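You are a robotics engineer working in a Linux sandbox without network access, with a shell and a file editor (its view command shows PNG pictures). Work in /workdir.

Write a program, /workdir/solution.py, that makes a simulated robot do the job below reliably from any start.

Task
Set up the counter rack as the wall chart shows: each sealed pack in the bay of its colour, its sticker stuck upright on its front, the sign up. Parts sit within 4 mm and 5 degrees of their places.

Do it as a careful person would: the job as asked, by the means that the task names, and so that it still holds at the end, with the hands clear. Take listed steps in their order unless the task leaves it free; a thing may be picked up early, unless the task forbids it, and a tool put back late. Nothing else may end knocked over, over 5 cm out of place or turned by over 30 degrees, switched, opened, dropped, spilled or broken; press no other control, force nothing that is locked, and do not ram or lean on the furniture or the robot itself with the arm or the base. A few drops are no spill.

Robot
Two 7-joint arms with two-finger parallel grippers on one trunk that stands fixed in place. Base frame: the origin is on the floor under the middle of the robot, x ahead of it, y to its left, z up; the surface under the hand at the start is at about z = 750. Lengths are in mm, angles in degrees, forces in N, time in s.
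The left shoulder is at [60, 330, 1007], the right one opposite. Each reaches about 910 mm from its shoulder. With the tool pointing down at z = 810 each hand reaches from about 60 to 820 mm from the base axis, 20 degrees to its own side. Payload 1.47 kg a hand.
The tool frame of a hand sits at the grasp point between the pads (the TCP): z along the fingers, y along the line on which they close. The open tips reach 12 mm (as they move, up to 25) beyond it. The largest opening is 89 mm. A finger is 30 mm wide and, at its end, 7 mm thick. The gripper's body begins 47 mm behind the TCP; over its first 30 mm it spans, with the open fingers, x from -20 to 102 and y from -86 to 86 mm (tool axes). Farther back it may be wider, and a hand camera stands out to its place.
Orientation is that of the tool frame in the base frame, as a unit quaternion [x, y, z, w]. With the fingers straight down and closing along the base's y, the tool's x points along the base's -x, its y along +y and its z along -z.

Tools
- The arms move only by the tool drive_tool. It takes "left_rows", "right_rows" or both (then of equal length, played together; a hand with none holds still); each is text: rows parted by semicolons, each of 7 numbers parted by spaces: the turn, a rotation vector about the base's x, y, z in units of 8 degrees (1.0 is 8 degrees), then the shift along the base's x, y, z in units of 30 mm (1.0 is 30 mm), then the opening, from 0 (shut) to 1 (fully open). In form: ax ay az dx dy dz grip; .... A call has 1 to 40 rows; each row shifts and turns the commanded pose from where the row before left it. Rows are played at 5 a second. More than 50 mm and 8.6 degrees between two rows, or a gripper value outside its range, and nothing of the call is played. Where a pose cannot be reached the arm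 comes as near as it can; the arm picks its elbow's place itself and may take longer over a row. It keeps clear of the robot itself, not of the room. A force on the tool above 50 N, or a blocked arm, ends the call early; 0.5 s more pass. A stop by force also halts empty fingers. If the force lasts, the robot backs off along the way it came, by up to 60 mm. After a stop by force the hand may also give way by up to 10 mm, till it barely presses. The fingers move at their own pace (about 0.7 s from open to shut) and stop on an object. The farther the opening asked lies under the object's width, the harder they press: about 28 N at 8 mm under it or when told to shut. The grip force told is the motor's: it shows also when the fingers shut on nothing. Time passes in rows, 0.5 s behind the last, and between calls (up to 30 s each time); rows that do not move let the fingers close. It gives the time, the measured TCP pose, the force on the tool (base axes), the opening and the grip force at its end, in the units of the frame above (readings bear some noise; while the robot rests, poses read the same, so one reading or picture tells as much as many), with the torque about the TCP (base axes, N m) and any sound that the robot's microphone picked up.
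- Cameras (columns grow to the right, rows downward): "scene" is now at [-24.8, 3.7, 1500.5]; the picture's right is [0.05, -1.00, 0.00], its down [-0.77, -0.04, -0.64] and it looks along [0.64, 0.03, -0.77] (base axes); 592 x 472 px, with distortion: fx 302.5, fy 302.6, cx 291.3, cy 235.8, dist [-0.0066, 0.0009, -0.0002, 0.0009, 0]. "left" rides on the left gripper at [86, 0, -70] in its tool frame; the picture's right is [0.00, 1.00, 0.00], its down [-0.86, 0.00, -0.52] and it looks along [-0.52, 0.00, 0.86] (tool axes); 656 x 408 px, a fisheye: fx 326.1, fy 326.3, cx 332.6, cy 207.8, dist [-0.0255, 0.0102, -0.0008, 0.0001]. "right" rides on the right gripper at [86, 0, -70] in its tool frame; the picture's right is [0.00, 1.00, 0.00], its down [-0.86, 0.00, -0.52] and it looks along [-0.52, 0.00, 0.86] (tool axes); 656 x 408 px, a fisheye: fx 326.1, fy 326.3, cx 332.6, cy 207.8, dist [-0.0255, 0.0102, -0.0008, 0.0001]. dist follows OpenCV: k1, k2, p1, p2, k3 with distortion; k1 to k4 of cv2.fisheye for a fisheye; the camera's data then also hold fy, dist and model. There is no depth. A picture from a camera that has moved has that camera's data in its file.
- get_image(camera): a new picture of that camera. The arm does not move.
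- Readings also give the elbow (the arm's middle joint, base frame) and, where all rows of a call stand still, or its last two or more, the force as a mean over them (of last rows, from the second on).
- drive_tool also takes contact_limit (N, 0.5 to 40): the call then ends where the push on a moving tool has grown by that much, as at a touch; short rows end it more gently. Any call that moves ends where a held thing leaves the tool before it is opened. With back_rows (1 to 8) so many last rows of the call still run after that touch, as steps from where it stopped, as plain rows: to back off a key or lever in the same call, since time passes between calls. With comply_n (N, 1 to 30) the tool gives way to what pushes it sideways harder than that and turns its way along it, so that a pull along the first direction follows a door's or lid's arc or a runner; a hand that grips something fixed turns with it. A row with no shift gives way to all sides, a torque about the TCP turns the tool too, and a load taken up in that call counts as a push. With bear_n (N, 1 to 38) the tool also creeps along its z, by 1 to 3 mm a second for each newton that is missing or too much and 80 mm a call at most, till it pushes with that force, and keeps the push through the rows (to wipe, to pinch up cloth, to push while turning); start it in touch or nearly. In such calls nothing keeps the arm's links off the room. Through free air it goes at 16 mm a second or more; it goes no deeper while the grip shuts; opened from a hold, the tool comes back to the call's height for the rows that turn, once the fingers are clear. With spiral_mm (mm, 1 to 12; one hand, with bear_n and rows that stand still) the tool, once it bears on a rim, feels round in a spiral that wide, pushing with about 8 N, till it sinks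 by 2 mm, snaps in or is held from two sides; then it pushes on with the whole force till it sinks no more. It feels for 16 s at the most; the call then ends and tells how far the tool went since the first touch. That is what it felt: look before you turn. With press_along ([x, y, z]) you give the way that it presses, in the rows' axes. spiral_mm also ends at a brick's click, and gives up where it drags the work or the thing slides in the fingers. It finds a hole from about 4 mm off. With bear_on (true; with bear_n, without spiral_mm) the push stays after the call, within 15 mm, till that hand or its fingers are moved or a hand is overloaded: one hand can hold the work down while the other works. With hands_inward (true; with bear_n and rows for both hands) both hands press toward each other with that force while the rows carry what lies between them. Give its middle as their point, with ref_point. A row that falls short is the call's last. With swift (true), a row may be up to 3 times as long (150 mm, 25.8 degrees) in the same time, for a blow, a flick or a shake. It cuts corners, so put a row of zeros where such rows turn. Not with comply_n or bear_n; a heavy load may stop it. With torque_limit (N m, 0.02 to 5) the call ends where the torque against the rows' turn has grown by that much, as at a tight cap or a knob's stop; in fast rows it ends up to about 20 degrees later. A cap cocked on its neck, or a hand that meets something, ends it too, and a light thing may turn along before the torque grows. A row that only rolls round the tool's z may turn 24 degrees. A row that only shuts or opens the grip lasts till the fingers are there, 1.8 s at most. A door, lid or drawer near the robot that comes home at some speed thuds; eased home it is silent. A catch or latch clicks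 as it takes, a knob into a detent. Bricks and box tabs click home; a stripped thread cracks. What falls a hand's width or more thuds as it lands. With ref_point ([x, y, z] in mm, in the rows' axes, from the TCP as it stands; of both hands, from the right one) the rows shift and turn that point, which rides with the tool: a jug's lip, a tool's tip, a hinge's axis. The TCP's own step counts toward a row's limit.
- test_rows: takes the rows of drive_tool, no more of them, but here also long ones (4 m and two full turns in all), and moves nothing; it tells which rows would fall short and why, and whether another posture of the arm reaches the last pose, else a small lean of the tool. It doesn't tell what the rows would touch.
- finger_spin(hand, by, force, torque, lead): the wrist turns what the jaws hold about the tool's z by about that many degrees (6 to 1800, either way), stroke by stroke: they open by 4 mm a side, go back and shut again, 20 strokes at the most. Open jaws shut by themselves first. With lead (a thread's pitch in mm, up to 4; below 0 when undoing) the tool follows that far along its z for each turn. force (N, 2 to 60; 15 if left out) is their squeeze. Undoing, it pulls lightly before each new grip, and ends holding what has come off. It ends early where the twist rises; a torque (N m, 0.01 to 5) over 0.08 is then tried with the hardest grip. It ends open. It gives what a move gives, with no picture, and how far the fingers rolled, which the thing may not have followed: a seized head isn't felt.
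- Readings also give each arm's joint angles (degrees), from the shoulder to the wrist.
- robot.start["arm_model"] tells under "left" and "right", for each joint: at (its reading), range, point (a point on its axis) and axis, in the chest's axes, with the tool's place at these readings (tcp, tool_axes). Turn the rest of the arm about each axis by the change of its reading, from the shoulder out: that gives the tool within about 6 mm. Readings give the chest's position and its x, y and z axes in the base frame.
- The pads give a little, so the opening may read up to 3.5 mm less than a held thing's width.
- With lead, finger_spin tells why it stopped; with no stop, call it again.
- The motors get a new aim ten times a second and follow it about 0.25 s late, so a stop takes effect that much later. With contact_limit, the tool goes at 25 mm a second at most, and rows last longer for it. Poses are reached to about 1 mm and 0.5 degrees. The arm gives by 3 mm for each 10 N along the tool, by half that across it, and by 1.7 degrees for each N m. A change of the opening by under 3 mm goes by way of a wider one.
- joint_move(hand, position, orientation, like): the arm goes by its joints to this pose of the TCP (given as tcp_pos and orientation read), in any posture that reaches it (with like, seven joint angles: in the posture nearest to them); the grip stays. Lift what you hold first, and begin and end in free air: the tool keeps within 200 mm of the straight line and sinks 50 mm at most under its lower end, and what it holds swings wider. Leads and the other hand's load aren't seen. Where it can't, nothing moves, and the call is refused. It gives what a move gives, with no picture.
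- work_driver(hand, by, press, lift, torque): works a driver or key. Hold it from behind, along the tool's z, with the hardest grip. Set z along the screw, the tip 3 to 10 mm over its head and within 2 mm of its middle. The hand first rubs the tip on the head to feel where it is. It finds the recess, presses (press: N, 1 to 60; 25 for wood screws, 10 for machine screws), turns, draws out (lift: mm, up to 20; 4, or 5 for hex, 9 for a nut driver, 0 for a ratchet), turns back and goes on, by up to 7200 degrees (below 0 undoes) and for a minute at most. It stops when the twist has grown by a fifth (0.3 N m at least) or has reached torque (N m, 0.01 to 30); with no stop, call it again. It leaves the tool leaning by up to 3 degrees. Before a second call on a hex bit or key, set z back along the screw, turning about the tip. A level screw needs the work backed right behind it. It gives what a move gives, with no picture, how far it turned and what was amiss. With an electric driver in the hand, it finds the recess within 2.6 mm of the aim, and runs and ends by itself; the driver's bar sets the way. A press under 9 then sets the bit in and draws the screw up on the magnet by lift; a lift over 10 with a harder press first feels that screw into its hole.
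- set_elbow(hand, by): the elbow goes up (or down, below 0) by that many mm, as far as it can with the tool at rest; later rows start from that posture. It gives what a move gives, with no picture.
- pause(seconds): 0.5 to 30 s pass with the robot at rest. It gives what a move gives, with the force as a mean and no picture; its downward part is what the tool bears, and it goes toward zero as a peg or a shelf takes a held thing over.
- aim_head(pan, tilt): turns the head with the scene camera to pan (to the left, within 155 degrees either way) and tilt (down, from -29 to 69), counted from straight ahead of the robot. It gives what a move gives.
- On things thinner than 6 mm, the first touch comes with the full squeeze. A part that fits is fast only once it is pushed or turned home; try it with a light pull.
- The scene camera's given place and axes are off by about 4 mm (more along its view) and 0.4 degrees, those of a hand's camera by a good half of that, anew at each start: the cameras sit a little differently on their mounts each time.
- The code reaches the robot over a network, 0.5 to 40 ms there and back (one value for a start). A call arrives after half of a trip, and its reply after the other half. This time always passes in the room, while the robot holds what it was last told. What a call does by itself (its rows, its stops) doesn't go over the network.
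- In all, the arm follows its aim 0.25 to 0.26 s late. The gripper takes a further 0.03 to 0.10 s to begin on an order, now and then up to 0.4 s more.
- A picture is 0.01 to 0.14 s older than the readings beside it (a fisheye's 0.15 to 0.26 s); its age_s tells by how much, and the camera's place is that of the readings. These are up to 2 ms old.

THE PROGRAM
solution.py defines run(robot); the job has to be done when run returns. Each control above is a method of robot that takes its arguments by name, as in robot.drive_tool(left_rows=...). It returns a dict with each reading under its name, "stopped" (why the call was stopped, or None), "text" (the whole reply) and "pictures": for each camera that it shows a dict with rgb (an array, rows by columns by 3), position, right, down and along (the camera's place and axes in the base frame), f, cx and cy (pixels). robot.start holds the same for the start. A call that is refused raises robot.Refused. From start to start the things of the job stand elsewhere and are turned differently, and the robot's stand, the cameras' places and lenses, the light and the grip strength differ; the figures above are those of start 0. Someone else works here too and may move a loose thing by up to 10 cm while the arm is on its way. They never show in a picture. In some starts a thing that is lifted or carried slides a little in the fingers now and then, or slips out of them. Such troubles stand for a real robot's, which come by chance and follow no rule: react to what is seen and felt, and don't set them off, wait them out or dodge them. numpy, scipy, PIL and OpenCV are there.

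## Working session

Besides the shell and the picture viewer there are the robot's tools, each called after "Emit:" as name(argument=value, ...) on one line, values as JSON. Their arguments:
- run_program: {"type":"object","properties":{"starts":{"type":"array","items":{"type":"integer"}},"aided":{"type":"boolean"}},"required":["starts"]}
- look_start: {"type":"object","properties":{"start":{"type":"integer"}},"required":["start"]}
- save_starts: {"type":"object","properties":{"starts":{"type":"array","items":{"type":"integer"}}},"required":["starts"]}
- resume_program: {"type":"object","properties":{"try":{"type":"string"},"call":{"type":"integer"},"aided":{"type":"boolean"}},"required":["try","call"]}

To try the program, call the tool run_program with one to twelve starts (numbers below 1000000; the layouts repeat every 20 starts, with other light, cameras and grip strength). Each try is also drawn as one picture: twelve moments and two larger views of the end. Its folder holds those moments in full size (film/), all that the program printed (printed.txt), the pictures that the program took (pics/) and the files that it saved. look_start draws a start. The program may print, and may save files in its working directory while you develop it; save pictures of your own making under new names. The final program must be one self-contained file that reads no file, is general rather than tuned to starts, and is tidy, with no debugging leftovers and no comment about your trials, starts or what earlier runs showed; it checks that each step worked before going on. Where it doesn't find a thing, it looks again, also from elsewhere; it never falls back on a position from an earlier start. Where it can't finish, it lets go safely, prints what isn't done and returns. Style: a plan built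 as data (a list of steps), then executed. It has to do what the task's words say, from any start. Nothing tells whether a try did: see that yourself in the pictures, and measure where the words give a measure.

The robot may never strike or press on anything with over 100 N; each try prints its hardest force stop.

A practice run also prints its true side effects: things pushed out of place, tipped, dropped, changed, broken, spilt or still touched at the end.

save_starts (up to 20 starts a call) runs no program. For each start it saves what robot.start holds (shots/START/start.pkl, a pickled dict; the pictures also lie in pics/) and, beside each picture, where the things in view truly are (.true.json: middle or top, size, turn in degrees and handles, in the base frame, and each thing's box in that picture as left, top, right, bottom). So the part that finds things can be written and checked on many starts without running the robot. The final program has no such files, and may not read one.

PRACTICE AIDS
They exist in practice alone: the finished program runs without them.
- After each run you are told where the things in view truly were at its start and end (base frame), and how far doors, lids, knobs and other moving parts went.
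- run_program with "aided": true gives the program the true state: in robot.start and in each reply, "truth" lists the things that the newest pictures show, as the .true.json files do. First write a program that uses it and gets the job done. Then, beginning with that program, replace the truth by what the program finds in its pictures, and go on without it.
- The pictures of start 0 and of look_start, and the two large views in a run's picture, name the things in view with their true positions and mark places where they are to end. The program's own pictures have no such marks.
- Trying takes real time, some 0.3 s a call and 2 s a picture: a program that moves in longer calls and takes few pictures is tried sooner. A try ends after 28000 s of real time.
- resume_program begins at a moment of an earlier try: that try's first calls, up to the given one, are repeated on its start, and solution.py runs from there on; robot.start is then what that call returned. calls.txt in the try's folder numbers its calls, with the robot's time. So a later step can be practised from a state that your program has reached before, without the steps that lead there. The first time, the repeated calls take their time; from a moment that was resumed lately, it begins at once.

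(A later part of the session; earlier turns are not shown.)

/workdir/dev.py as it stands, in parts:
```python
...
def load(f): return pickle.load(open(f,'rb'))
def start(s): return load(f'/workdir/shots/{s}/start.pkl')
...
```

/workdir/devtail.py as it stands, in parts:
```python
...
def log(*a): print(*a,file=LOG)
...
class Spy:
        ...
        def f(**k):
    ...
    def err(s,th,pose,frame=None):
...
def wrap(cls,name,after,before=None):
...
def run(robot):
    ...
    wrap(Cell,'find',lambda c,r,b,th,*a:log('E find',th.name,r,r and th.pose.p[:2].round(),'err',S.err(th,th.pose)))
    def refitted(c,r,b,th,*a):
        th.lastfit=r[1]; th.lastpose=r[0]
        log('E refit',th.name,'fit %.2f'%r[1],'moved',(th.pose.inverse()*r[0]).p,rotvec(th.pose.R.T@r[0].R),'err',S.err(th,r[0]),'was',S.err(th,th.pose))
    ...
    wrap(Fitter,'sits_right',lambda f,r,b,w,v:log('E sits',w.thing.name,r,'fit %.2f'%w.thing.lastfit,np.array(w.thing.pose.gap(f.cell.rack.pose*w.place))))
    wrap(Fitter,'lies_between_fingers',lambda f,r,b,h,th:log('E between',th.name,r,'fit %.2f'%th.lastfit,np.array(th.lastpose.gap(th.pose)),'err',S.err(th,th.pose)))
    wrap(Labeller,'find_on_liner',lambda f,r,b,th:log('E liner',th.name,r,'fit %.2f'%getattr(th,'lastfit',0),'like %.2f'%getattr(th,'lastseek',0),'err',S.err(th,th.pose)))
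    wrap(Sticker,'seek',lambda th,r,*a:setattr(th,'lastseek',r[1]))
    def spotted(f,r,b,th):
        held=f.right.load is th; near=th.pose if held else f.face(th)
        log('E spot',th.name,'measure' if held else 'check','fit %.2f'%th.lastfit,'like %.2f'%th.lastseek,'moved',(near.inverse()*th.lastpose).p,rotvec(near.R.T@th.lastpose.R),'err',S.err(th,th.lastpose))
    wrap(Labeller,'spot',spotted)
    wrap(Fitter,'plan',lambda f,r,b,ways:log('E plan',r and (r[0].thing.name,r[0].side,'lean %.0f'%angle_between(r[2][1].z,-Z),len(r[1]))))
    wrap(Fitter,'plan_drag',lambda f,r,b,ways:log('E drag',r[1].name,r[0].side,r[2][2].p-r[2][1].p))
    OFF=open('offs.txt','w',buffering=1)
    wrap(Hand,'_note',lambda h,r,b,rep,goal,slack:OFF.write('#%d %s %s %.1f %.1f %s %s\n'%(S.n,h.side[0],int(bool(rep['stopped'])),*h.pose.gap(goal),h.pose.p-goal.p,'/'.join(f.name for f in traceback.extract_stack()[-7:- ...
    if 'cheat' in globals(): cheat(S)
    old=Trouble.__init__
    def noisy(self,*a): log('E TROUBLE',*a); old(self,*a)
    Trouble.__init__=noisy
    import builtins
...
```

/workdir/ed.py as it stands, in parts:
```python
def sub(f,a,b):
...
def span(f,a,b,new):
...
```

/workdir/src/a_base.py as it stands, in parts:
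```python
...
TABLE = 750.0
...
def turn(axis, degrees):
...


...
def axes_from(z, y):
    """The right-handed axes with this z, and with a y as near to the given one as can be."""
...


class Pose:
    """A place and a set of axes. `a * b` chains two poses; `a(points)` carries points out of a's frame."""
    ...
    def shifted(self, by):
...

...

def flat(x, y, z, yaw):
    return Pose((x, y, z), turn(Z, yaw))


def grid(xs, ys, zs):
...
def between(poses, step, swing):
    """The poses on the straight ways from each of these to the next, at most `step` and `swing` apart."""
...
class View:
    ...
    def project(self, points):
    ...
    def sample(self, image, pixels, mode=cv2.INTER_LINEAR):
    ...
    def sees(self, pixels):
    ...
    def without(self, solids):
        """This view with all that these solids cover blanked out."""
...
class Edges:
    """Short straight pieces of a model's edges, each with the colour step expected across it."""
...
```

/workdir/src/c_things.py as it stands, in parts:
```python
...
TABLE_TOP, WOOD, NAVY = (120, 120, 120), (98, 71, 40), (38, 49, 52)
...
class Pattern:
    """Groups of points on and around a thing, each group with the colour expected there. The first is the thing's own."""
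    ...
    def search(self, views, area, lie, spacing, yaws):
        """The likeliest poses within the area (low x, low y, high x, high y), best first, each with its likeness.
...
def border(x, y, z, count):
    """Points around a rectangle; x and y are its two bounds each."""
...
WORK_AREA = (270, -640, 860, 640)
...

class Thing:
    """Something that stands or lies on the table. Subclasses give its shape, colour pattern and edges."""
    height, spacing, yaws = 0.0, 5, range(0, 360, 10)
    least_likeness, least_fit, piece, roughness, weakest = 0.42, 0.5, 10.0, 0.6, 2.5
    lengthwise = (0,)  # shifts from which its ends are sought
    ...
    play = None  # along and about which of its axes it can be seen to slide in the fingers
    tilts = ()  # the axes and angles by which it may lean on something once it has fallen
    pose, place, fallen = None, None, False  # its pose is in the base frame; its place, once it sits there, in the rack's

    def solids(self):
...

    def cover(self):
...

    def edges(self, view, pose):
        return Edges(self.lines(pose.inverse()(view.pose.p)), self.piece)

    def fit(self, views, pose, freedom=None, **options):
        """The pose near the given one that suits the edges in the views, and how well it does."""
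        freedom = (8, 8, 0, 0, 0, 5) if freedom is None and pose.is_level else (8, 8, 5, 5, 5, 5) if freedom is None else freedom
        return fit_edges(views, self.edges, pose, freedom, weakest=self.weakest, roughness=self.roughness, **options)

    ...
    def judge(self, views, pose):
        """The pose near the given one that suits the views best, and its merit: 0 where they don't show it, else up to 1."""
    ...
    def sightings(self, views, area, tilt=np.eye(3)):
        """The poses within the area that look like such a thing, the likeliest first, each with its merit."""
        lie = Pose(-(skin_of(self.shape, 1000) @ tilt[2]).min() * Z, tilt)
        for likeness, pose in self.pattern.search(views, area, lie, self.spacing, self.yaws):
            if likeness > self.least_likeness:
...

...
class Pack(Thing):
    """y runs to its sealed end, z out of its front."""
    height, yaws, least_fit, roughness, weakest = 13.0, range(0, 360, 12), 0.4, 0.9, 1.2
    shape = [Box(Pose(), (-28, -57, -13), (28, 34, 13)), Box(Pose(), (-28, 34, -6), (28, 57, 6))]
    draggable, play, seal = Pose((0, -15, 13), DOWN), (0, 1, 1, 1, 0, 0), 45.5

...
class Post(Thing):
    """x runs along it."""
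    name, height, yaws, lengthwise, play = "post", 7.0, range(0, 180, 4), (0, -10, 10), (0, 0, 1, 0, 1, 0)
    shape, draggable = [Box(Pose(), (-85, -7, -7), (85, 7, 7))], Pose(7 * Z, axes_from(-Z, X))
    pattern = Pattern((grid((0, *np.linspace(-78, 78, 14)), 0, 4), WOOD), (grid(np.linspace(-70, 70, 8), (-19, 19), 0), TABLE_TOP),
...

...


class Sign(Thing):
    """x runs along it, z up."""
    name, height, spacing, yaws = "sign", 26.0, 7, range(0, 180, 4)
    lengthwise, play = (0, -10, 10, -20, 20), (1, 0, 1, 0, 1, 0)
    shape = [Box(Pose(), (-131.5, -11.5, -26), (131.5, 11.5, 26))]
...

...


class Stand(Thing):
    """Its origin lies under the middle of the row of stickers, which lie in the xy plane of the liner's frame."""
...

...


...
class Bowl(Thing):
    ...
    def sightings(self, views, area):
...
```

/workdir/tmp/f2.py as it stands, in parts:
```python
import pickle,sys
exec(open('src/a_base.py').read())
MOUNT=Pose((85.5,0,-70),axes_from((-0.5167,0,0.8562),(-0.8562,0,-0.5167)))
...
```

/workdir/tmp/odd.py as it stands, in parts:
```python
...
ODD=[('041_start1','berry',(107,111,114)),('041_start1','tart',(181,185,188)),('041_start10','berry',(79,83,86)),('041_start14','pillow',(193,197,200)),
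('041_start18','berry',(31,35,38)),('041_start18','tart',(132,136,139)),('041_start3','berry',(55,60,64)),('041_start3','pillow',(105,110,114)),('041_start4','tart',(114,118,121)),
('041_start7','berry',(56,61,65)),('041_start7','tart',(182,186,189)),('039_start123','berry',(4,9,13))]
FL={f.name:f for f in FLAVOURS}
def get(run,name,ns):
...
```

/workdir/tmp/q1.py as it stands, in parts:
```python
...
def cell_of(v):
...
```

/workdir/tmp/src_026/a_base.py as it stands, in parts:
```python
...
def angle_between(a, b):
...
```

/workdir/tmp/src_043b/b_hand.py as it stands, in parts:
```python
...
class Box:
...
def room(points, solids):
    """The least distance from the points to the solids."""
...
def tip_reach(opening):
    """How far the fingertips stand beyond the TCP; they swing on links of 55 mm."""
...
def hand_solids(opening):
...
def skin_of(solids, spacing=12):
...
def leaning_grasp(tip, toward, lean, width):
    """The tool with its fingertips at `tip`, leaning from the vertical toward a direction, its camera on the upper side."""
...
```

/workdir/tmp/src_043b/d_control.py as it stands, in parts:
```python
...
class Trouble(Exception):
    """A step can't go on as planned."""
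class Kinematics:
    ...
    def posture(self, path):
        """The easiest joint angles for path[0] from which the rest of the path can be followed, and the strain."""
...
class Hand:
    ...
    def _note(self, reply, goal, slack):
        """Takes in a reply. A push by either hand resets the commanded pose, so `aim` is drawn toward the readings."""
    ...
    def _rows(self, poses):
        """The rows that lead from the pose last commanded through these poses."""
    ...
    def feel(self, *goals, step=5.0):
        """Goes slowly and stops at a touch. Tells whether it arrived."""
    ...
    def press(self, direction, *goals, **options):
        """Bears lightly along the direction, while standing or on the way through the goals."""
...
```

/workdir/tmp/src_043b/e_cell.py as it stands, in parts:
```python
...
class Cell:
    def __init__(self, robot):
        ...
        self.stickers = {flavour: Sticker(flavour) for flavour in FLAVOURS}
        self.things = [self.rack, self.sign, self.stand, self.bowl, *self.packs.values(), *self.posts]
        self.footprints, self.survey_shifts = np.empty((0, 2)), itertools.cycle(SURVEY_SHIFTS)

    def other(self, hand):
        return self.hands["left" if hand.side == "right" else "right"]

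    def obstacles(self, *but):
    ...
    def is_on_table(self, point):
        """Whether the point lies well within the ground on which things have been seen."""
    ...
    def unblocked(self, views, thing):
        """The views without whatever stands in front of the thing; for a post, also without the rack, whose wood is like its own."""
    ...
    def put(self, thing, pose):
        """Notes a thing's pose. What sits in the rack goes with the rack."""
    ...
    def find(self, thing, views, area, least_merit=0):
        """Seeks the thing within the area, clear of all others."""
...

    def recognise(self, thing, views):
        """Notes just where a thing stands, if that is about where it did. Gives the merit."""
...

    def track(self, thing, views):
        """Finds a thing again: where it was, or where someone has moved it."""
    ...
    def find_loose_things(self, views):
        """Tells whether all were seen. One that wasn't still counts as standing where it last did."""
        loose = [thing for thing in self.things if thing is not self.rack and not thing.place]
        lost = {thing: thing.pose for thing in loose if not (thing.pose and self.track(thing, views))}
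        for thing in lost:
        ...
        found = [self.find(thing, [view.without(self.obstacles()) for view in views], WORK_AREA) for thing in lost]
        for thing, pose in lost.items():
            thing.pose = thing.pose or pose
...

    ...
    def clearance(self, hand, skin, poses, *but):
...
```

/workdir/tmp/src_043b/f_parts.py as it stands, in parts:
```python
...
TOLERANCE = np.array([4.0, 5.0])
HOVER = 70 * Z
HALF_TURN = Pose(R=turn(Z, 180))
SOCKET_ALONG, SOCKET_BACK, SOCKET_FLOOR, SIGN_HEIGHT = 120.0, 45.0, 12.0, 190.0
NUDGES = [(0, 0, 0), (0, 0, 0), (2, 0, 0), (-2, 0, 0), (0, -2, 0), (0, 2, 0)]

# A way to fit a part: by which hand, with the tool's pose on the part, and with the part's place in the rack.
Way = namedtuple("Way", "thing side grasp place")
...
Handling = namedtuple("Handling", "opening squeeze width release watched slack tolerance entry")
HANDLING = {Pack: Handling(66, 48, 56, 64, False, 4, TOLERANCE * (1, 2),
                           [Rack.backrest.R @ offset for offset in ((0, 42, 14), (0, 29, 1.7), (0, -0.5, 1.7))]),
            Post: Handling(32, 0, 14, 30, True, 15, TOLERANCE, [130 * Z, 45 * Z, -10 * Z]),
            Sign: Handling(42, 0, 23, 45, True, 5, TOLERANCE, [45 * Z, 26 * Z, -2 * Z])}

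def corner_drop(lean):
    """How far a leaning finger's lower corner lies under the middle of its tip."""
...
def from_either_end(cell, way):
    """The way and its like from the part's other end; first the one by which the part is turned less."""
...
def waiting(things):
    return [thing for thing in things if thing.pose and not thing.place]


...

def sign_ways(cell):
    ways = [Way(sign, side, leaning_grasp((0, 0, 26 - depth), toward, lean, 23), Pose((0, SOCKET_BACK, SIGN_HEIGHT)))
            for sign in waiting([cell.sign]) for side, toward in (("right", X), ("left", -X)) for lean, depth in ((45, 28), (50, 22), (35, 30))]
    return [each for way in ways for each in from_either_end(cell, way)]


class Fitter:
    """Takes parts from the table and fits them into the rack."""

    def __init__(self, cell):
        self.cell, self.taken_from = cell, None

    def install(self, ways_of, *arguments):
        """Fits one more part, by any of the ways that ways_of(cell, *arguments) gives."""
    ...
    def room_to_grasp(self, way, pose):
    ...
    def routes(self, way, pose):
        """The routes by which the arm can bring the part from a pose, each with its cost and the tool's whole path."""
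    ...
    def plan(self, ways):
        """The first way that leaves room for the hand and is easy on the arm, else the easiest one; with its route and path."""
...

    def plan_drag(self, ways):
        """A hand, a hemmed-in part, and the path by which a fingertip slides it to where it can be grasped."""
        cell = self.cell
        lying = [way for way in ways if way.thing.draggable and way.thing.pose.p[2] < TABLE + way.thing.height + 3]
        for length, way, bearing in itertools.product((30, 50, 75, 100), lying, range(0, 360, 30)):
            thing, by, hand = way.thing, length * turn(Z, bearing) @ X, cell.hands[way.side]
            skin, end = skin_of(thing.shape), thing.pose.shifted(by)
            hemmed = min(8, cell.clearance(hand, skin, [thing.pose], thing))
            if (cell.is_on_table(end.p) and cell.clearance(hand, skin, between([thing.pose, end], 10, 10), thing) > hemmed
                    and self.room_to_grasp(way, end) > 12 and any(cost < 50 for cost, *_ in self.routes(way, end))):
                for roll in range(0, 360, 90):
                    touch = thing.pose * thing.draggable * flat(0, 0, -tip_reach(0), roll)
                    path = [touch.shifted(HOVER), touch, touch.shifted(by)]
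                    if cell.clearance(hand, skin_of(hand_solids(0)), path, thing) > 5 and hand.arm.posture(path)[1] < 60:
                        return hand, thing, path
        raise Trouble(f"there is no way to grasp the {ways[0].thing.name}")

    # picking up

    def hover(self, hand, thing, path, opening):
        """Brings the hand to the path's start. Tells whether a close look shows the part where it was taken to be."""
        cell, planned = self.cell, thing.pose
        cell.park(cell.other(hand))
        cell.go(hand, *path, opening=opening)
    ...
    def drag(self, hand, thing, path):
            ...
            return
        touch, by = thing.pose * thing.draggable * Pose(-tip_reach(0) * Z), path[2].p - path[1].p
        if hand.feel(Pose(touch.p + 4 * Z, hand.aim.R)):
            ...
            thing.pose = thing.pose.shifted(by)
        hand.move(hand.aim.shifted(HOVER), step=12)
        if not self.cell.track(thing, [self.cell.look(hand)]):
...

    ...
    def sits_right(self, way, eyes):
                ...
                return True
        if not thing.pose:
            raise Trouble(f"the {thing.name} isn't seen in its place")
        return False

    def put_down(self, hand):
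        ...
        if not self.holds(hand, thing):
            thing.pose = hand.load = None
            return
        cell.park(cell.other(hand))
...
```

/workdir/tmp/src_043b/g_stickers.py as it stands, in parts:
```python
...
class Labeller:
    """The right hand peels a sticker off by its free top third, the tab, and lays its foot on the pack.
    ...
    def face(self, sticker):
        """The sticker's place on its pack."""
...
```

```bash
cd /workdir && cat > tmp/e.py <<'EOF'
from ed import *
sub('f_parts.py','''HALF_TURN = Pose(R=turn(Z, 180))
''','')
sub('a_base.py','''def flat(x, y, z, yaw):''','''HALF_TURN = Pose(R=turn(Z, 180))


def flat(x, y, z, yaw):''')
sub('c_things.py','''        freedom = (8, 8, 0, 0, 0, 5) if freedom is None and pose.is_level else (8, 8, 5, 5, 5, 5) if freedom is None else freedom
''','''        if freedom is None:
            freedom = (8, 8, 0, 0, 0, 5) if pose.is_level else (8, 8, 5, 5, 5, 5)
''')
sub('c_things.py','''        lie = Pose(-(skin_of(self.shape, 1000) @ tilt[2]).min() * Z, tilt)
        for likeness, pose in self.pattern.search(views, area, lie, self.spacing, self.yaws):''','''        for likeness, pose in self.pattern.search(views, area, self.lie(tilt), self.spacing, self.yaws):''')
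sub('c_things.py','''    def edges(self, view, pose):
        return Edges(self.lines''','''    def lie(self, tilt=np.eye(3)):
        """Its pose over its place on the table, when it is tilted so."""
        return Pose(-(skin_of(self.shape, 1000) @ tilt[2]).min() * Z, tilt)

    def edges(self, view, pose):
        return Edges(self.lines''')
sub('c_things.py','    height, spacing, yaws = 0.0, 5, range(0, 360, 10)','    spacing, yaws = 5, range(0, 360, 10)')
sub('c_things.py','''    tilts = ()  # the axes and angles by which it may lean on something once it has fallen
''','''    tilts = ()  # how it may lean on something once it has fallen
''')
sub('c_things.py','''    height, yaws, least_fit, roughness, weakest = 13.0, range(0, 360, 12), 0.4, 0.9, 1.2
''','''    yaws, least_fit, roughness, weakest = range(0, 360, 12), 0.4, 0.9, 1.2
    tilts = both_ways(X, 14, 30) + both_ways(Y, 16, 34)
''')
sub('c_things.py','''    name, height, yaws, lengthwise, play = "post", 7.0, range(0, 180, 4), (0, -10, 10), (0, 0, 1, 0, 1, 0)
''','''    name, yaws, lengthwise, play = "post", range(0, 180, 4), (0, -10, 10), (0, 0, 1, 0, 1, 0)
    tilts = both_ways(Y, 8, 17, 27, 38)
''')
sub('c_things.py','''    name, height, spacing, yaws = "sign", 26.0, 7, range(0, 180, 4)
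''','''    name, spacing, yaws, tilts = "sign", 7, range(0, 180, 4), both_ways(Y, 9, 19)
''')
sub('c_things.py','''class Thing:
''','''def both_ways(axis, *angles):
    return [turn(axis, side * angle) for angle in angles for side in (1, -1)]


class Thing:
''')
sub('c_things.py','''class Stand(Thing):''','''class ToppledSign(Sign):
    """The sign on its side: x runs along its print, y to its top, z out of its face."""
    shape, tilts = [Box(Pose(), (-131.5, -26, -11.5), (131.5, 26, 11.5))], Sign.tilts + both_ways(X, 25)
    pattern = Pattern((grid((0, *np.linspace(-124, 124, 14)), (-18, 18), 11.5), NAVY),
                      (border((-150, 150), (-52, 52), 0, (8, 2)), TABLE_TOP))

    def confirm(self, views, pose):
        """Its top is told by the gap between the print's two words, which lies left of the middle."""
        pose, fit = super().confirm(views, pose)
        along = np.arange(-14, 15)
        brightness = 1e-6 * along
        for view in views:
            pixels = view.project(pose(grid(along, range(-8, 9, 2), 11.5)).reshape(-1, len(along), 3))
            brightness += view.sample(view.tint, pixels)[..., 0].mean(0) * view.sees(pixels).all()
        return pose if along[ndimage.uniform_filter1d(brightness, 5).argmin()] < 0 else pose * HALF_TURN, fit


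class Stand(Thing):''')
sub('e_cell.py','''        self.things = [self.rack, self.sign, self.stand, self.bowl, *self.packs.values(), *self.posts]
''','')
sub('e_cell.py','''    def other(self, hand):''','''    things = property(lambda self: [self.rack, self.sign, self.stand, self.bowl, *self.packs.values(), *self.posts])

    def other(self, hand):''')
sub('e_cell.py','''    def recognise(self, thing, views):''','''    def find_fallen(self, thing, views):
        """Seeks a part that has fallen. It may lean on something, and the sign may lie on its side."""
        others, best = self.obstacles(thing), 0
        for guise in (Sign(), ToppledSign()) if thing is self.sign else (thing,):
            for tilt in (np.eye(3), *guise.tilts):
                for pose, merit in guise.sightings(views, WORK_AREA, tilt):
                    gap = room(pose(skin_of(guise.shape)), others)
                    merit *= (gap > -8) * (1 if pose.is_level else 0.85 * (gap < 8))
                    if merit > best:
                        best, guise.pose, guise.fallen = merit, pose, True
                        self.sign = guise if isinstance(guise, Sign) else self.sign
        return best > 0

    def recognise(self, thing, views):''')
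span('e_cell.py','        lost = {thing: thing.pose','        for thing, pose in lost.items():','''        lost = {thing: thing.pose for thing in loose if thing.fallen or not (thing.pose and self.track(thing, views))}
        for thing in lost:
            thing.pose = None
        found = []
        for thing in sorted(lost, key=lambda thing: thing.fallen):
            clear = [view.without(self.obstacles()) for view in views]
            found.append(self.find_fallen(thing, clear) if thing.fallen else self.find(thing, clear, WORK_AREA))
''')
sub('f_parts.py','''            thing.pose = hand.load = None
''','''            thing.pose, thing.fallen, hand.load = None, True, None
''')
sub('f_parts.py','TABLE + way.thing.height + 3]','TABLE + way.thing.lie().p[2] + 3]')
EOF
PYTHONPATH=. python3 tmp/e.py; sed -i "s/('039_start123','berry',(4,9,13))/('039_start123','berry',(46,50,53))/" tmp/odd.py; grep " pic " runs/039_start123/log.txt | sed -n 7,14p; cat > tmp/fa.py <<'EOF'
A=__import__('sys').argv[1:]; __import__('sys').argv=['x']
exec(open('tmp/odd.py').read()); import time
CASES=ODD+[('041_start10','sign',(657,662,666)),('041_start14','sign',(687,693,698))]
ims=[]
for run,name,ns in CASES[int(A[0])::2]:
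    V=[rec(run,n) for n in ns]; c=cell_of(V[0]); th=c.sign if name=='sign' else c.packs[FL[name]]
    t=[t for v in V for t in v.T.get('shop sign' if name=='sign' else 'sealed %s pack'%NAMES[name],[])][-1]
    th.pose=None; th.fallen=True; t0=time.time(); c.find_loose_things(V); th=c.sign if name=='sign' else th
    print(run,name,'true',t['centre'],t['yaw'],t['tilt'],'%.0fs'%(time.time()-t0),type(th).__name__,th.pose and (th.pose.p-t['centre'],'yaw %.0f tilt %.0f'%(np.degrees(np.arctan2(th.pose.x[1],th.pose.x[0])),angle_between(th.pose.z,Z)),'merit %.2f'%th.judge(c.unblocked(V,th),th.pose)[1],'gap %.0f'%room(th.pose(skin_of(th.shape)),c.obstacles(th))))
EOF
(OMP_NUM_THREADS=1 ./py tmp/fa.py 0 > tmp/a.txt 2>&1 & OMP_NUM_THREADS=1 ./py tmp/fa.py 1 > tmp/b.txt 2>&1; wait); cat tmp/a.txt tmp/b.txt
```

```text
  #30 pic l insert/measure/look
  #35 pic l sits_right/look
  #38 pic l sits_right/look
  #41 pic l sits_right/look
  #46 pic r carry_out/survey/look
  #50 pic l carry_out/survey/look
  #53 pic l carry_out/survey/look
  #59 pic r carry_out/survey/look
041_start1 berry true [399.0, 326.0, 778.0] -153.0 90 6s Pack (array([ 3.2 ,  2.91, -2.12]), 'yaw -52 tilt 29', 'merit 0.36', 'gap 2')
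041_start10 berry true [484.0, 336.0, 770.0] 131.0 8 6s Pack (array([ 0.23, -1.23, -0.65]), 'yaw 131 tilt 7', 'merit 0.60', 'gap -5')
041_start18 berry true [554.0, 335.0, 775.0] 58.0 33 6s Pack (array([  2.19,  -0.15, -12.  ]), 'yaw 60 tilt 0', 'merit 0.28', 'gap -2')
041_start3 berry true [445.0, 203.0, 776.0] 4.0 39 6s Pack (array([ 0.18, -0.28, -0.83]), 'yaw 3 tilt 36', 'merit 0.31', 'gap -3')
041_start4 tart true [623.0, 350.0, 770.0] 148.0 8 9s Pack (array([ 0.09,  1.28, -3.45]), 'yaw 147 tilt 8', 'merit 0.58', 'gap -7')
041_start7 tart true [565.0, 240.0, 770.0] 145.0 8 6s Pack (array([ 1.03, -0.57, -1.61]), 'yaw 143 tilt 8', 'merit 0.67', 'gap -5')
041_start10 sign true [562.0, -170.0, 809.0] -39.0 19 13s Sign (array([ 1.72, -2.66,  0.06]), 'yaw 141 tilt 19', 'merit 0.60', 'gap 3')
041_start1 tart true [474.0, 346.0, 798.0] 121.0 10 8s Pack (array([-1.82, -1.74, -2.43]), 'yaw 120 tilt 14', 'merit 0.59', 'gap -8')
041_start14 pillow true [401.0, 60.0, 771.0] 116.0 19 9s Pack (array([-0.18,  0.09, -1.36]), 'yaw 116 tilt 16', 'merit 0.45', 'gap -2')
041_start18 tart true [641.0, 343.0, 775.0] -3.0 31 7s Pack (array([ 10.87, -29.56,  -6.32]), 'yaw -151 tilt 5', 'merit 0.26', 'gap -5')
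041_start3 pillow true [445.0, 130.0, 778.0] -101.0 90 8s Pack None
041_start7 berry true [490.0, 183.0, 775.0] 86.0 34 7s Pack (array([ 1.65, -0.25, -2.32]), 'yaw 86 tilt 33', 'merit 0.34', 'gap -0')
039_start123 berry true [450.0, 0.0, 783.0] -87.0 23 7s Pack (array([-24.19,  -2.25, -10.66]), 'yaw 93 tilt 24', 'merit 0.35', 'gap -2')
041_start14 sign true [399.0, -253.0, 762.0] 145.0 90 12s ToppledSign (array([ 22.57, -15.22,  -0.5 ]), 'yaw -35 tilt 0', 'merit 0.54', 'gap -3')
```

```bash
cd /workdir && cat > tmp/e.py <<'EOF'
from ed import *
sub('c_things.py','''    def edges(self, view, pose):
        return Edges(self.lines''','''    def laid_flat(self):
        return Pose((*self.pose.p[:2], TABLE), axes_from(Z, self.pose.y)) * self.lie()

    def edges(self, view, pose):
        return Edges(self.lines''')
sub('f_parts.py','''            Sign: Handling(42, 0, 23, 45, True, 5, TOLERANCE, [45 * Z, 26 * Z, -2 * Z])}''','''            Sign: Handling(42, 0, 23, 45, True, 5, TOLERANCE, [45 * Z, 26 * Z, -2 * Z]),
            ToppledSign: Handling(68, 0, 52, 66, True, 5, TOLERANCE, [45 * Z, 26 * Z, -2 * Z])}''')
sub('f_parts.py','''    return [thing for thing in things if thing.pose and not thing.place]
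''','''    """Those that are yet to be fitted. One that leans on something is taken first."""
    things = [thing for thing in things if thing.pose and not thing.place]
    return [thing for thing in things if not thing.pose.is_level] or things
''')
span('f_parts.py','def sign_ways(cell):','class Fitter:','''def sign_ways(cell):
    """An upright sign is held by its faces, from above; one on its side by its top and bottom, and so put up from the front."""
    place, hands = Pose((0, SOCKET_BACK, SIGN_HEIGHT)), (("right", X), ("left", -X))
    if isinstance(cell.sign, ToppledSign):
        return [Way(sign, side, leaning_grasp((along, 0, corner_drop(lean) - depth), toward, lean, 52), place * Pose(R=turn(X, 90)))
                for sign in waiting([cell.sign]) for along, depth in ((0, 8), (0, 4), (-40, 7), (40, 7))
                for lean in (30, 10) for side, toward in hands]
    ways = [Way(sign, side, leaning_grasp((0, 0, 26 - depth), toward, lean, 23), place)
            for sign in waiting([cell.sign]) for side, toward in hands for lean, depth in ((45, 28), (50, 22), (35, 30))]
    return [each for way in ways for each in from_either_end(cell, way)]


''')
span('f_parts.py','    def plan_drag(self, ways):','    # picking up','''    def plan_drag(self, ways):
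        """A hand, a part that is hemmed in or leans, and the path by which a fingertip slides it to where it can be grasped."""
        cell = self.cell
        lying = [way for way in ways if way.thing.draggable and way.thing.pose.p[2] < TABLE + 60]
        for length, way, bearing in itertools.product((30, 50, 75, 100), lying, range(0, 360, 30)):
            thing, by, hand = way.thing, length * turn(Z, bearing) @ X, cell.hands[way.side]
            skin, end = skin_of(thing.shape), thing.laid_flat().shifted(by)
            hemmed, slide = min(8, cell.clearance(hand, skin, [thing.pose], thing)), between([thing.pose, thing.pose.shifted(by)], 10, 10)
            if (cell.is_on_table(end.p) and cell.clearance(hand, skin, slide, thing) > hemmed and cell.clearance(hand, skin, [end], thing) > 0
                    and self.room_to_grasp(way, end) > 12 and any(cost < 50 for cost, *_ in self.routes(way, end))):
                for roll in range(0, 360, 90):
                    touch = self.touching(thing) * flat(0, 0, 0, roll)
                    path = [touch.shifted(HOVER), touch, touch.shifted(by)]
                    if cell.clearance(hand, skin_of(hand_solids(0)), path, thing) > 5 and hand.arm.posture(path)[1] < 60:
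                        return hand, thing, path
        raise Trouble(f"there is no way to grasp the {ways[0].thing.name}")

    @staticmethod
    def touching(thing):
        """The upright tool's pose with its shut fingertips on the part."""
        return Pose(thing.pose(thing.draggable.p) + tip_reach(0) * Z, thing.laid_flat().R @ thing.draggable.R)

''')
span('f_parts.py','        touch, by = thing.pose * thing.draggable','        hand.move(hand.aim.shifted(HOVER), step=12)','''        touch, by = self.touching(thing), path[2].p - path[1].p
        if hand.feel(Pose(touch.p + 4 * Z, hand.aim.R)):
            hand.press(-Z)
        if abs(hand.pose.p[2] - touch.p[2]) < (4 if thing.pose.is_level else 20):
            hand.press(-Z, hand.aim.shifted(by))
            thing.pose = thing.laid_flat().shifted(by)
''')
sub('f_parts.py','''        if not thing.pose:
            raise Trouble(f"the {thing.name} isn't seen in its place")''','''        if not thing.pose:
            thing.fallen = True
            raise Trouble(f"the {thing.name} isn't seen in its place")''')
sub('/workdir/devtail.py','''    def refitted(''','''    def fell(c,r,b,th,v):
        th=c.sign if isinstance(th,Sign) else th
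        log('E fallen',type(th).__name__,th.name,r,r and th.pose.p.round(),'err',S.err(th,th.pose))
    wrap(Cell,'find_fallen',fell)
    def refitted(''')
EOF
PYTHONPATH=. python3 tmp/e.py; cat > tmp/drop2.py <<'EOF'

def cheat(S):
    import random
    random.seed(int(S.start['left_tcp_pos'][0]*10+S.start['right_wrist_force'][0]*10)); done={}
    Labeller.stick=lambda *a:None
    old=Hand.move
    def move(h,*goals,**k):
        key=h.load and (h.load.name if not isinstance(h.load,Post) else id(h.load))
        if len(goals)>12 and type(h.load) in HANDLING and 'install' in [f.name for f in traceback.extract_stack()[-2:]] and done.get(key,0)<DROPS.get(type(h.load).__name__,0):
            done[key]=done.get(key,0)+1
            poses=between([h.aim,*goals],16,8.2); poses=poses[:random.randint(8,min(len(poses),LATEST))]
            if type(h.load) is Sign and TOPPLE:
                poses=poses[:random.randint(5,9)]; e=poses[-1]; ax=(e*h.hold).x
                poses+=between([e,Pose(e.p,turn(ax,random.choice((-1,1))*45)@e.R)],16,8.2)+[]
                poses+=[poses[-1]]*3
            rows=h._rows(poses)[h.side+'_rows'].split(';'); w=min(1,(h.width+14)/89)
            rows=rows[:-3]+[r.rsplit(' ',1)[0]+' %.3f'%w for r in rows[-3:]]
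            h._note(h.robot.drive_tool(**{h.side+'_rows':';'.join(rows)}),poses[-1],8); h.opening=w*89
            log('E DROP',h.load.name,len(rows),h.load.pose.p.round())
            raise Trouble('dropped')
        return old(h,*goals,**k)
    Hand.move=move
EOF
printf 'DROPS={"Sign":1}; TOPPLE=True; LATEST=30\n' > tmp/cfg.py; ./mk.sh tmp/drop2.py tmp/cfg.py; cat > tmp/fb.py <<'EOF'
A=__import__('sys').argv[1:]; __import__('sys').argv=['x']
exec(open('tmp/odd.py').read()); import time
# can the toppled sign be planned from anywhere?
v=rec('041_start14',687); c=cell_of(v); F=Fitter(c); c.sign=ToppledSign(); rng=np.random.default_rng(int(A[0]))
for k in range(14):
    c.put(c.rack,flat(rng.uniform(510,690),rng.uniform(-60,120),750,rng.uniform(-97,-80))); c.stand.pose=flat(c.rack.pose.p[0],c.rack.pose.p[1]-300,750,-90); c.bowl.pose=None
    while 1:
        c.sign.pose=flat(c.rack.pose.p[0]-rng.uniform(90,200),c.rack.pose.p[1]-rng.uniform(0,330),761.5,rng.choice((-90,90))+rng.normal(0,30))
        if room(c.sign.pose(skin_of(c.sign.shape)),c.obstacles(c.sign))>10: break
    t0=time.time(); p=F.plan(sign_ways(c))
    print(c.rack.pose.p[:2].round(),c.sign.pose.p[:2].round(),'yaw %.0f'%np.degrees(np.arctan2(c.sign.pose.x[1],c.sign.pose.x[0])),p and (p[0].side,'lean %.0f'%angle_between(p[2][1].z,-Z),len(p[1]),'strain %.0f'%c.hands[p[0].side].arm.posture(p[2])[1]),'%.0fs'%(time.time()-t0))
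EOF
(OMP_NUM_THREADS=1 ./py tmp/fb.py 0 > tmp/a.txt 2>&1 & OMP_NUM_THREADS=1 ./py tmp/fb.py 1 > tmp/b.txt 2>&1; wait); cat tmp/a.txt tmp/b.txt
```

```text
[625. -11.] [445. -12.] yaw -97 ('right', 'lean 10', 21, 'strain 2') 2s
[641. -28.] [ 492. -127.] yaw 121 ('right', 'lean 10', 25, 'strain 10') 1s
[515. -38.] [ 354. -241.] yaw 68 ('right', 'lean 10', 37, 'strain 1') 1s
[687.  63.] [521. -65.] yaw -95 ('right', 'lean 10', 21, 'strain 7') 2s
[640.  35.] [463. -44.] yaw 110 ('left', 'lean 30', 25, 'strain 18') 1s
[571. -33.] [ 393. -109.] yaw 70 ('right', 'lean 10', 38, 'strain 1') 2s
[583. -24.] [ 424. -330.] yaw -109 ('right', 'lean 10', 29, 'strain 17') 2s
[600.  17.] [ 401. -297.] yaw -62 ('left', 'lean 10', 29, 'strain 2') 2s
[646.  30.] [ 470. -107.] yaw -128 ('right', 'lean 10', 25, 'strain 2') 2s
[678. -39.] [ 486. -359.] yaw 81 ('right', 'lean 30', 29, 'strain 2') 0s
[665. 117.] [ 559. -204.] yaw -108 ('right', 'lean 10', 29, 'strain 16') 2s
[596. -18.] [ 405. -106.] yaw 58 ('right', 'lean 30', 21, 'strain 17') 0s
[590. 108.] [419. -95.] yaw 73 ('right', 'lean 30', 38, 'strain 2') 1s
[513.  76.] [321.  55.] yaw -47 ('right', 'lean 10', 21, 'strain 8') 2s
[602. 111.] [408.   8.] yaw 74 ('right', 'lean 30', 38, 'strain 3') 1s
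[584.  39.] [ 411. -139.] yaw -112 ('right', 'lean 10', 25, 'strain 5') 2s
[652.  -5.] [479. -98.] yaw -51 ('right', 'lean 10', 27, 'strain 19') 2s
[687. 113.] [537.  22.] yaw 97 ('left', 'lean 30', 25, 'strain 14') 1s
[531.  52.] [ 373. -250.] yaw -70 ('left', 'lean 10', 29, 'strain 2') 2s
[605.  23.] [ 445. -259.] yaw -92 ('right', 'lean 10', 29, 'strain 19') 2s
[661.  32.] [488. -17.] yaw 108 ('right', 'lean 10', 25, 'strain 1') 1s
[633.  82.] [455.  19.] yaw -122 ('right', 'lean 10', 21, 'strain 3') 1s
[665.  98.] [545.  95.] yaw -82 ('right', 'lean 10', 17, 'strain 3') 2s
[640.  90.] [ 503. -104.] yaw 117 ('right', 'lean 30', 21, 'strain 19') 0s
[675.  89.] [513.   8.] yaw -84 ('right', 'lean 10', 21, 'strain 9') 1s
[548.  90.] [367.  35.] yaw -77 ('right', 'lean 10', 21, 'strain 2') 2s
[634. -28.] [ 473. -170.] yaw -64 ('left', 'lean 10', 21, 'strain 2') 2s
[624.  86.] [506.  62.] yaw 94 ('right', 'lean 10', 25, 'strain 5') 2s
```

Emit:
run_program(starts=[0,3,6,9], aided=true)

```text
start 0: the program ran to its end; ended at 462 s after 256 calls; force stops 0; side effects: none; picture: runs/046_start0/film.png
truly, at the start (base frame, mm): counter rack middle [601.0, 83.0, 796.0], turned -91.0 degrees; sealed tart pack middle [560.0, 411.0, 763.0], turned -176.0 degrees; tart sticker middle [621.0, -212.0, 805.0], turned -85.0 degrees; sealed pillow biscuit pack middle [483.0, 229.0, 763.0], turned -173.0 degrees; pillow biscuit sticker middle [629.0, -312.0, 805.0], turned -85.0 degrees; sealed berry biscuit pack middle [459.0, 392.0, 763.0], turned 175.0 degrees; berry biscuit sticker middle [617.0, -162.0, 805.0], turned -85.0 degrees; sealed matcha biscuit pack middle [644.0, 352.0, 763.0], turned 177.0 degrees; matcha biscuit sticker middle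 [625.0, -262.0, 805.0], turned -85.0 degrees; sign post middle [445.0, 56.0, 757.0], turned -131.0 degrees; sign post middle [497.0, 17.0, 757.0], turned -143.0 degrees; shop sign middle [507.0, -229.0, 776.0], turned -94.0 degrees
truly, at the end (base frame, mm): counter rack middle [601.0, 83.0, 796.0], turned -91.0 degrees; sealed tart pack middle [600.0, 202.0, 824.0], turned -91.0 degrees; tart sticker middle [621.0, -212.0, 805.0], turned -85.0 degrees; sealed pillow biscuit pack middle [598.0, 123.0, 824.0], turned -91.0 degrees; pillow biscuit sticker middle [629.0, -312.0, 805.0], turned -85.0 degrees; sealed berry biscuit pack middle [597.0, 44.0, 824.0], turned -91.0 degrees; berry biscuit sticker middle [617.0, -162.0, 805.0], turned -85.0 degrees; sealed matcha biscuit pack middle [595.0, -35.0, 824.0], turned -91.0 degrees; matcha biscuit sticker middle [625.0, -262.0, 805.0], turned -85.0 degrees; sign post middle [649.0, 202.0, 847.0], turned -91.0 degrees; sign post middle [644.0, -38.0, 847.0], turned 89.0 degrees; shop sign middle [646.0, 83.0, 940.0], turned -91.0 degrees

start 3: the program ran to its end; ended at 487 s after 274 calls; force stops 0; side effects: none; picture: runs/046_start3/film.png
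truly, at the start (base frame, mm): counter rack middle [534.0, 38.0, 796.0], turned -89.0 degrees; sealed tart pack middle [469.0, 369.0, 763.0], turned -176.0 degrees; tart sticker middle [500.0, -260.0, 805.0], turned -108.0 degrees; sealed pillow biscuit pack middle [371.0, 193.0, 763.0], turned 60.0 degrees; pillow biscuit sticker middle [469.0, -355.0, 805.0], turned -108.0 degrees; sealed berry biscuit pack middle [355.0, 370.0, 763.0], turned 12.0 degrees; berry biscuit sticker middle [515.0, -213.0, 805.0], turned -108.0 degrees; sealed matcha biscuit pack middle [548.0, 303.0, 763.0], turned 178.0 degrees; matcha biscuit sticker middle [484.0, -308.0, 805.0], turned -108.0 degrees; sign post middle [344.0, -41.0, 757.0], turned -116.0 degrees; sign post middle [414.0, -13.0, 757.0], turned -122.0 degrees; shop sign middle [389.0, -290.0, 776.0], turned -97.0 degrees; sticker stand middle [492.0, -284.0, 780.0], turned -108.0 degrees; weighing bowl middle [670.0, 320.0, 784.0], turned -90.0 degrees; tongs middle [650.0, -25.0, 765.0], turned -84.0 degrees; mix label middle [635.0, -230.0, 750.0], turned -78.0 degrees
truly, at the end (base frame, mm): counter rack middle [534.0, 38.0, 796.0], turned -89.0 degrees; sealed tart pack middle [529.0, 158.0, 824.0], turned -89.0 degrees; tart sticker middle [500.0, -260.0, 805.0], turned -108.0 degrees; sealed pillow biscuit pack middle [530.0, 78.0, 824.0], turned -89.0 degrees; pillow biscuit sticker middle [469.0, -355.0, 805.0], turned -108.0 degrees; sealed berry biscuit pack middle [531.0, -2.0, 824.0], turned -89.0 degrees; berry biscuit sticker middle [515.0, -213.0, 805.0], turned -108.0 degrees; sealed matcha biscuit pack middle [532.0, -81.0, 824.0], turned -89.0 degrees; matcha biscuit sticker middle [484.0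, -308.0, 805.0], turned -108.0 degrees; sign post middle [581.0, -81.0, 847.0], turned 91.0 degrees; sign post middle [577.0, 159.0, 847.0], turned -89.0 degrees; shop sign middle [580.0, 39.0, 940.0], turned 91.0 degrees; blue marker pen middle [647.0, -738.0, 822.0], turned -57.0 degrees; sticker stand middle [492.0, -284.0, 780.0], turned -108.0 degrees

start 6: the program ran to its end; ended at 461 s after 265 calls; force stops 0; side effects: none; picture: runs/046_start6/film.png
truly, at the start (base frame, mm): counter rack middle [671.0, -26.0, 796.0], turned -93.0 degrees; sealed tart pack middle [609.0, 282.0, 763.0], turned -178.0 degrees; tart sticker middle [616.0, -336.0, 805.0], turned -79.0 degrees; sealed pillow biscuit pack middle [529.0, 126.0, 763.0], turned -172.0 degrees; pillow biscuit sticker middle [635.0, -434.0, 805.0], turned -79.0 degrees; sealed berry biscuit pack middle [517.0, 297.0, 763.0], turned -174.0 degrees; berry biscuit sticker middle [607.0, -287.0, 805.0], turned -79.0 degrees; sealed matcha biscuit pack middle [691.0, 296.0, 763.0], turned 175.0 degrees; matcha biscuit sticker middle [625.0, -385.0, 805.0], turned -79.0 degrees; sign post middle [492.0, -83.0, 757.0], turned -134.0 degrees; sign post middle [564.0, -42.0, 757.0], turned -133.0 degrees; shop sign middle [515.0, -322.0, 776.0], turned -99.0 degrees; sticker stand middle [621.0, -361.0, 780.0], turned -79.0 degrees
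truly, at the end (base frame, mm): counter rack middle [671.0, -26.0, 796.0], turned -93.0 degrees; sealed tart pack middle [674.0, 94.0, 824.0], turned -93.0 degrees; tart sticker middle [616.0, -336.0, 805.0], turned -79.0 degrees; sealed pillow biscuit pack middle [669.0, 14.0, 824.0], turned -93.0 degrees; pillow biscuit sticker middle [635.0, -434.0, 805.0], turned -79.0 degrees; sealed berry biscuit pack middle [665.0, -66.0, 824.0], turned -93.0 degrees; berry biscuit sticker middle [607.0, -287.0, 805.0], turned -79.0 degrees; sealed matcha biscuit pack middle [661.0, -144.0, 824.0], turned -93.0 degrees; matcha biscuit sticker middle [625.0, -385.0, 805.0], turned -79.0 degrees; sign post middle [722.0, 91.0, 847.0], turned 87.0 degrees; sign post middle [710.0, -149.0, 847.0], turned 87.0 degrees; shop sign middle [716.0, -28.0, 940.0], turned 87.0 degrees

start 9: the program ran to its end; ended at 457 s after 268 calls; force stops 0; side effects: none; picture: runs/046_start9/film.png
truly, at the start (base frame, mm): counter rack middle [565.0, -1.0, 796.0], turned -82.0 degrees; sealed tart pack middle [516.0, 318.0, 763.0], turned 178.0 degrees; tart sticker middle [532.0, -318.0, 805.0], turned -67.0 degrees; sealed pillow biscuit pack middle [436.0, 141.0, 763.0], turned -175.0 degrees; pillow biscuit sticker middle [571.0, -410.0, 805.0], turned -67.0 degrees; sealed berry biscuit pack middle [425.0, 274.0, 763.0], turned -177.0 degrees; berry biscuit sticker middle [513.0, -272.0, 805.0], turned -67.0 degrees; sealed matcha biscuit pack middle [592.0, 279.0, 763.0], turned -179.0 degrees; matcha biscuit sticker middle [552.0, -364.0, 805.0], turned -67.0 degrees; sign post middle [386.0, -19.0, 757.0], turned -139.0 degrees; sign post middle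 [430.0, -40.0, 757.0], turned -113.0 degrees; shop sign middle [439.0, -293.0, 776.0], turned -90.0 degrees; sticker stand middle [542.0, -341.0, 780.0], turned -67.0 degrees; mix label middle [685.0, -280.0, 750.0], turned -78.0 degrees; tart label middle [735.0, -265.0, 750.0], turned -98.0 degrees; tongs middle [700.0, -75.0, 765.0], turned -84.0 degrees
truly, at the end (base frame, mm): counter rack middle [565.0, -1.0, 796.0], turned -82.0 degrees; sealed tart pack middle [545.0, 117.0, 824.0], turned -82.0 degrees; tart sticker middle [532.0, -318.0, 805.0], turned -67.0 degrees; sealed pillow biscuit pack middle [555.0, 38.0, 824.0], turned -82.0 degrees; pillow biscuit sticker middle [571.0, -410.0, 805.0], turned -67.0 degrees; sealed berry biscuit pack middle [566.0, -40.0, 824.0], turned -82.0 degrees; berry biscuit sticker middle [513.0, -272.0, 805.0], turned -67.0 degrees; sealed matcha biscuit pack middle [577.0, -120.0, 824.0], turned -82.0 degrees; matcha biscuit sticker middle [552.0, -364.0, 805.0], turned -67.0 degrees; sign post middle [625.0, -115.0, 847.0], turned 98.0 degrees; sign post middle [593.0, 124.0, 847.0], turned -82.0 degrees; shop sign middle [608.0, 4.0, 940.0], turned 98.0 degrees; sticker stand middle [542.0, -341.0, 780.0], turned -67.0 degrees
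```

```bash
cd /workdir && for s in 0 3 6 9; do echo "== $s"; awk '/put up the sign/{f=1} f' runs/046_start$s/log.txt | grep "^E\|STOP\|REFUSED\|test" | grep -v "recog rack\|recog sticker\|recog bowl\|E find\|TROUBLE" | cut -c1-170; done
```

```text
== 0
E >> put up the sign
E plan ('sign', 'right', 'lean 45', 29)
E recog sign True fit 0.72 like 0.65 moved [1.9 0.1] err [0.9 0.6 0. ] y0.2 t0/0
E between sign True fit 0.96 [0.1 0. ] err [0.9 0.6 0. ] y0.2 t0/0
E DROP sign 17 [ 514. -185.  860.]
E >> put up the sign: dropped
E fallen Sign sign True [ 496. -191.  778.] err [-0.2  1.   1.8] y-0.1 t1/0
E plan ('sign', 'right', 'lean 45', 25)
E recog sign True fit 0.74 like 0.62 moved [1.  0.1] err [-0.8  0.1  1.8] y0.1 t1/0
E between sign True fit 0.96 [0.1 0. ] err [-0.8  0.1  1.8] y0.1 t1/0
E refit sign fit 0.79 moved [-1.   0.4 -4.7] [ 0.  -1.4 -0.2] err [-1.2  0.8 -2.7] y-0.4 t1/1 was [-0.1  0.3  2. ] y-0.2 t0/1
E refit sign fit 0.94 moved [ 0.1 -0.2  2.6] [-0.   1.6  0.1] err [-0.6 -0.2  0.2] y-0.4 t2/2 was [-0.8  0.  -2.4] y-0.5 t0/2
E refit sign fit 0.91 moved [ 0.5  0.3 -0.6] [-0.  -0.   0.1] err [-0.9  0.5 -0.6] y-0.3 t0/0 was [-1.4  0.2 -0. ] y-0.3 t0/0
E sits sign True fit 0.91 [0.8 0.1]
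E >> take the hands clear
E END clock 462.5 calls 256 real 604 cpu 34 {'joint_move': 100, 'pause': 61, 'get_image': 84, 'test_rows': 10, 'drive_tool': 312}
== 3
E >> put up the sign
E plan ('sign', 'right', 'lean 45', 29)
E recog sign True fit 0.65 like 0.64 moved [2.  0.1] err [-1.7  0.7  0. ] y0.0 t0/0
E between sign True fit 0.96 [0.1 0. ] err [-1.7  0.7  0. ] y0.0 t0/0
E DROP sign 15 [ 404. -242.  826.]
E >> put up the sign: dropped
E fallen ToppledSign sign True [ 337. -228.  762.] err [ 0.5 -0.8 -0.5] y-0.4 t0/90
E plan ('sign', 'right', 'lean 10', 37)
E recog sign True fit 0.85 like 0.59 moved [10.   0.3] err [10.4  0.2 -0.5] y-0.7 t0/90
E plan ('sign', 'right', 'lean 10', 37)
E recog sign True fit 0.75 like 0.58 moved [0. 0.] err [10.4  0.2 -0.5] y-0.7 t0/90
E between sign True fit 0.92 [0.3 0. ] err [10.4  0.2 -0.5] y-0.7 t0/90
E refit sign fit 0.90 moved [-9.8 -0.3  0.7] [ 0.  -0.6  0. ] err [-0.1  0.1  0.4] y-0.6 t90/0 was [ 9.7  0.3 -0.3] y0.0 t90/0
E refit sign fit 0.88 moved [-0.   0.1  0. ] [ 0.1  0.2 -0. ] err [-0.1 -0.3  0.9] y-0.9 t90/0 was [-0.1 -0.4  0.9] y-1.1 t90/0
E refit sign fit 0.99 moved [-0.4 -0.1 -0.3] [ 0.1  0.1 -0.1] err [ 0.1 -0.1  0.4] y-0.0 t90/0 was [ 0.5 -0.   0.7] y-0.2 t90/0
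E sits sign True fit 0.99 [0.5 0.2]
E >> take the hands clear
E END clock 487.1 calls 274 real 629 cpu 51 {'test_rows': 24, 'drive_tool': 294, 'pause': 68, 'get_image': 91, 'joint_move': 103}
== 6
E >> put up the sign
E plan ('sign', 'right', 'lean 45', 29)
E recog sign True fit 0.83 like 0.62 moved [0.6 0.3] err [0.3 0.6 0. ] y0.4 t0/0
E between sign True fit 0.96 [0.5 0.1] err [0.3 0.6 0. ] y0.4 t0/0
E DROP sign 16 [ 562. -272.  833.]
E >> put up the sign: dropped
E fallen ToppledSign sign True [ 535. -282.  761.] err [ 0.6  0.4 -0.6] y-0.4 t0/90
E plan ('sign', 'right', 'lean 10', 25)
E recog sign True fit 0.98 like 0.70 moved [2.5 0.2] err [ 3.1  0.5 -0.6] y-0.2 t0/90
E between sign True fit 0.83 [0.3 0.1] err [ 3.1  0.5 -0.6] y-0.2 t0/90
E refit sign fit 0.88 moved [-2.1 -0.5  1. ] [ 0.1 -2.6 -0.3] err [ 0.  -0.   1.4] y-2.0 t90/0 was [2.1 0.5 0.3] y0.6 t90/0
E refit sign fit 0.82 moved [ 0.3  0.3 -0.8] [ 0.1  0.9 -0.3] err [ 0.4 -0.1  1.1] y-1.4 t90/0 was [ 0.1 -0.4  1.9] y-2.3 t90/0
E refit sign fit 0.89 moved [-0.2 -0.7  0.4] [ 0.2 -0.5 -0.1] err [ 0.8 -0.7 -1.1] y-0.6 t90/0 was [ 1.  -0.  -1.5] y-0.1 t90/0
E sits sign True fit 0.89 [0.9 0.6]
E >> take the hands clear
E END clock 460.5 calls 265 real 590 cpu 37 {'test_rows': 18, 'drive_tool': 310, 'pause': 59, 'get_image': 85, 'set_elbow': 9, 'joint_move': 71}
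== 9
E >> put up the sign
E plan ('sign', 'right', 'lean 45', 29)
E recog sign True fit 0.78 like 0.63 moved [0.3 0.1] err [-0.6  0.   0. ] y-0.6 t0/0
E between sign True fit 1.00 [0.5 0. ] err [-0.6  0.   0. ] y-0.6 t0/0
E DROP sign 16 [ 446. -262.  837.]
E >> put up the sign: dropped
E fallen ToppledSign sign True [ 376. -263.  762.] err [ 1.1 -0.9 -0.5] y0.2 t0/90
E plan ('sign', 'right', 'lean 30', 29)
E recog sign True fit 0.76 like 0.55 moved [1.1 0.1] err [ 2.1 -0.4 -0.5] y0.2 t0/90
E between sign True fit 0.89 [0.5 0. ] err [ 2.1 -0.4 -0.5] y0.2 t0/90
E refit sign fit 0.96 moved [-3.4 -0.7 -5.9] [-0.   0.2 -0.2] err [ 1.  -0.2 -0.5] y0.2 t90/0 was [4.3 0.5 5.4] y-0.0 t90/0
E refit sign fit 0.85 moved [ 0.   0.1 -0.2] [ 0. -0.  0.] err [ 1.2 -0.  -0.6] y-0.3 t90/0 was [ 1.1 -0.1 -0.4] y-0.3 t90/0
E refit sign fit 0.98 moved [ 0.6 -0.6  0.3] [-0.1  0.2 -0.3] err [ 0.6 -0.6 -1.3] y-0.2 t90/0 was [-0.1  0.  -1.6] y-0.4 t90/0
E sits sign True fit 0.98 [0.9 0.3]
E >> take the hands clear
E END clock 457.0 calls 268 real 601 cpu 40 {'test_rows': 26, 'drive_tool': 317, 'pause': 57, 'get_image': 85, 'joint_move': 71, 'set_elbow': 2}
```

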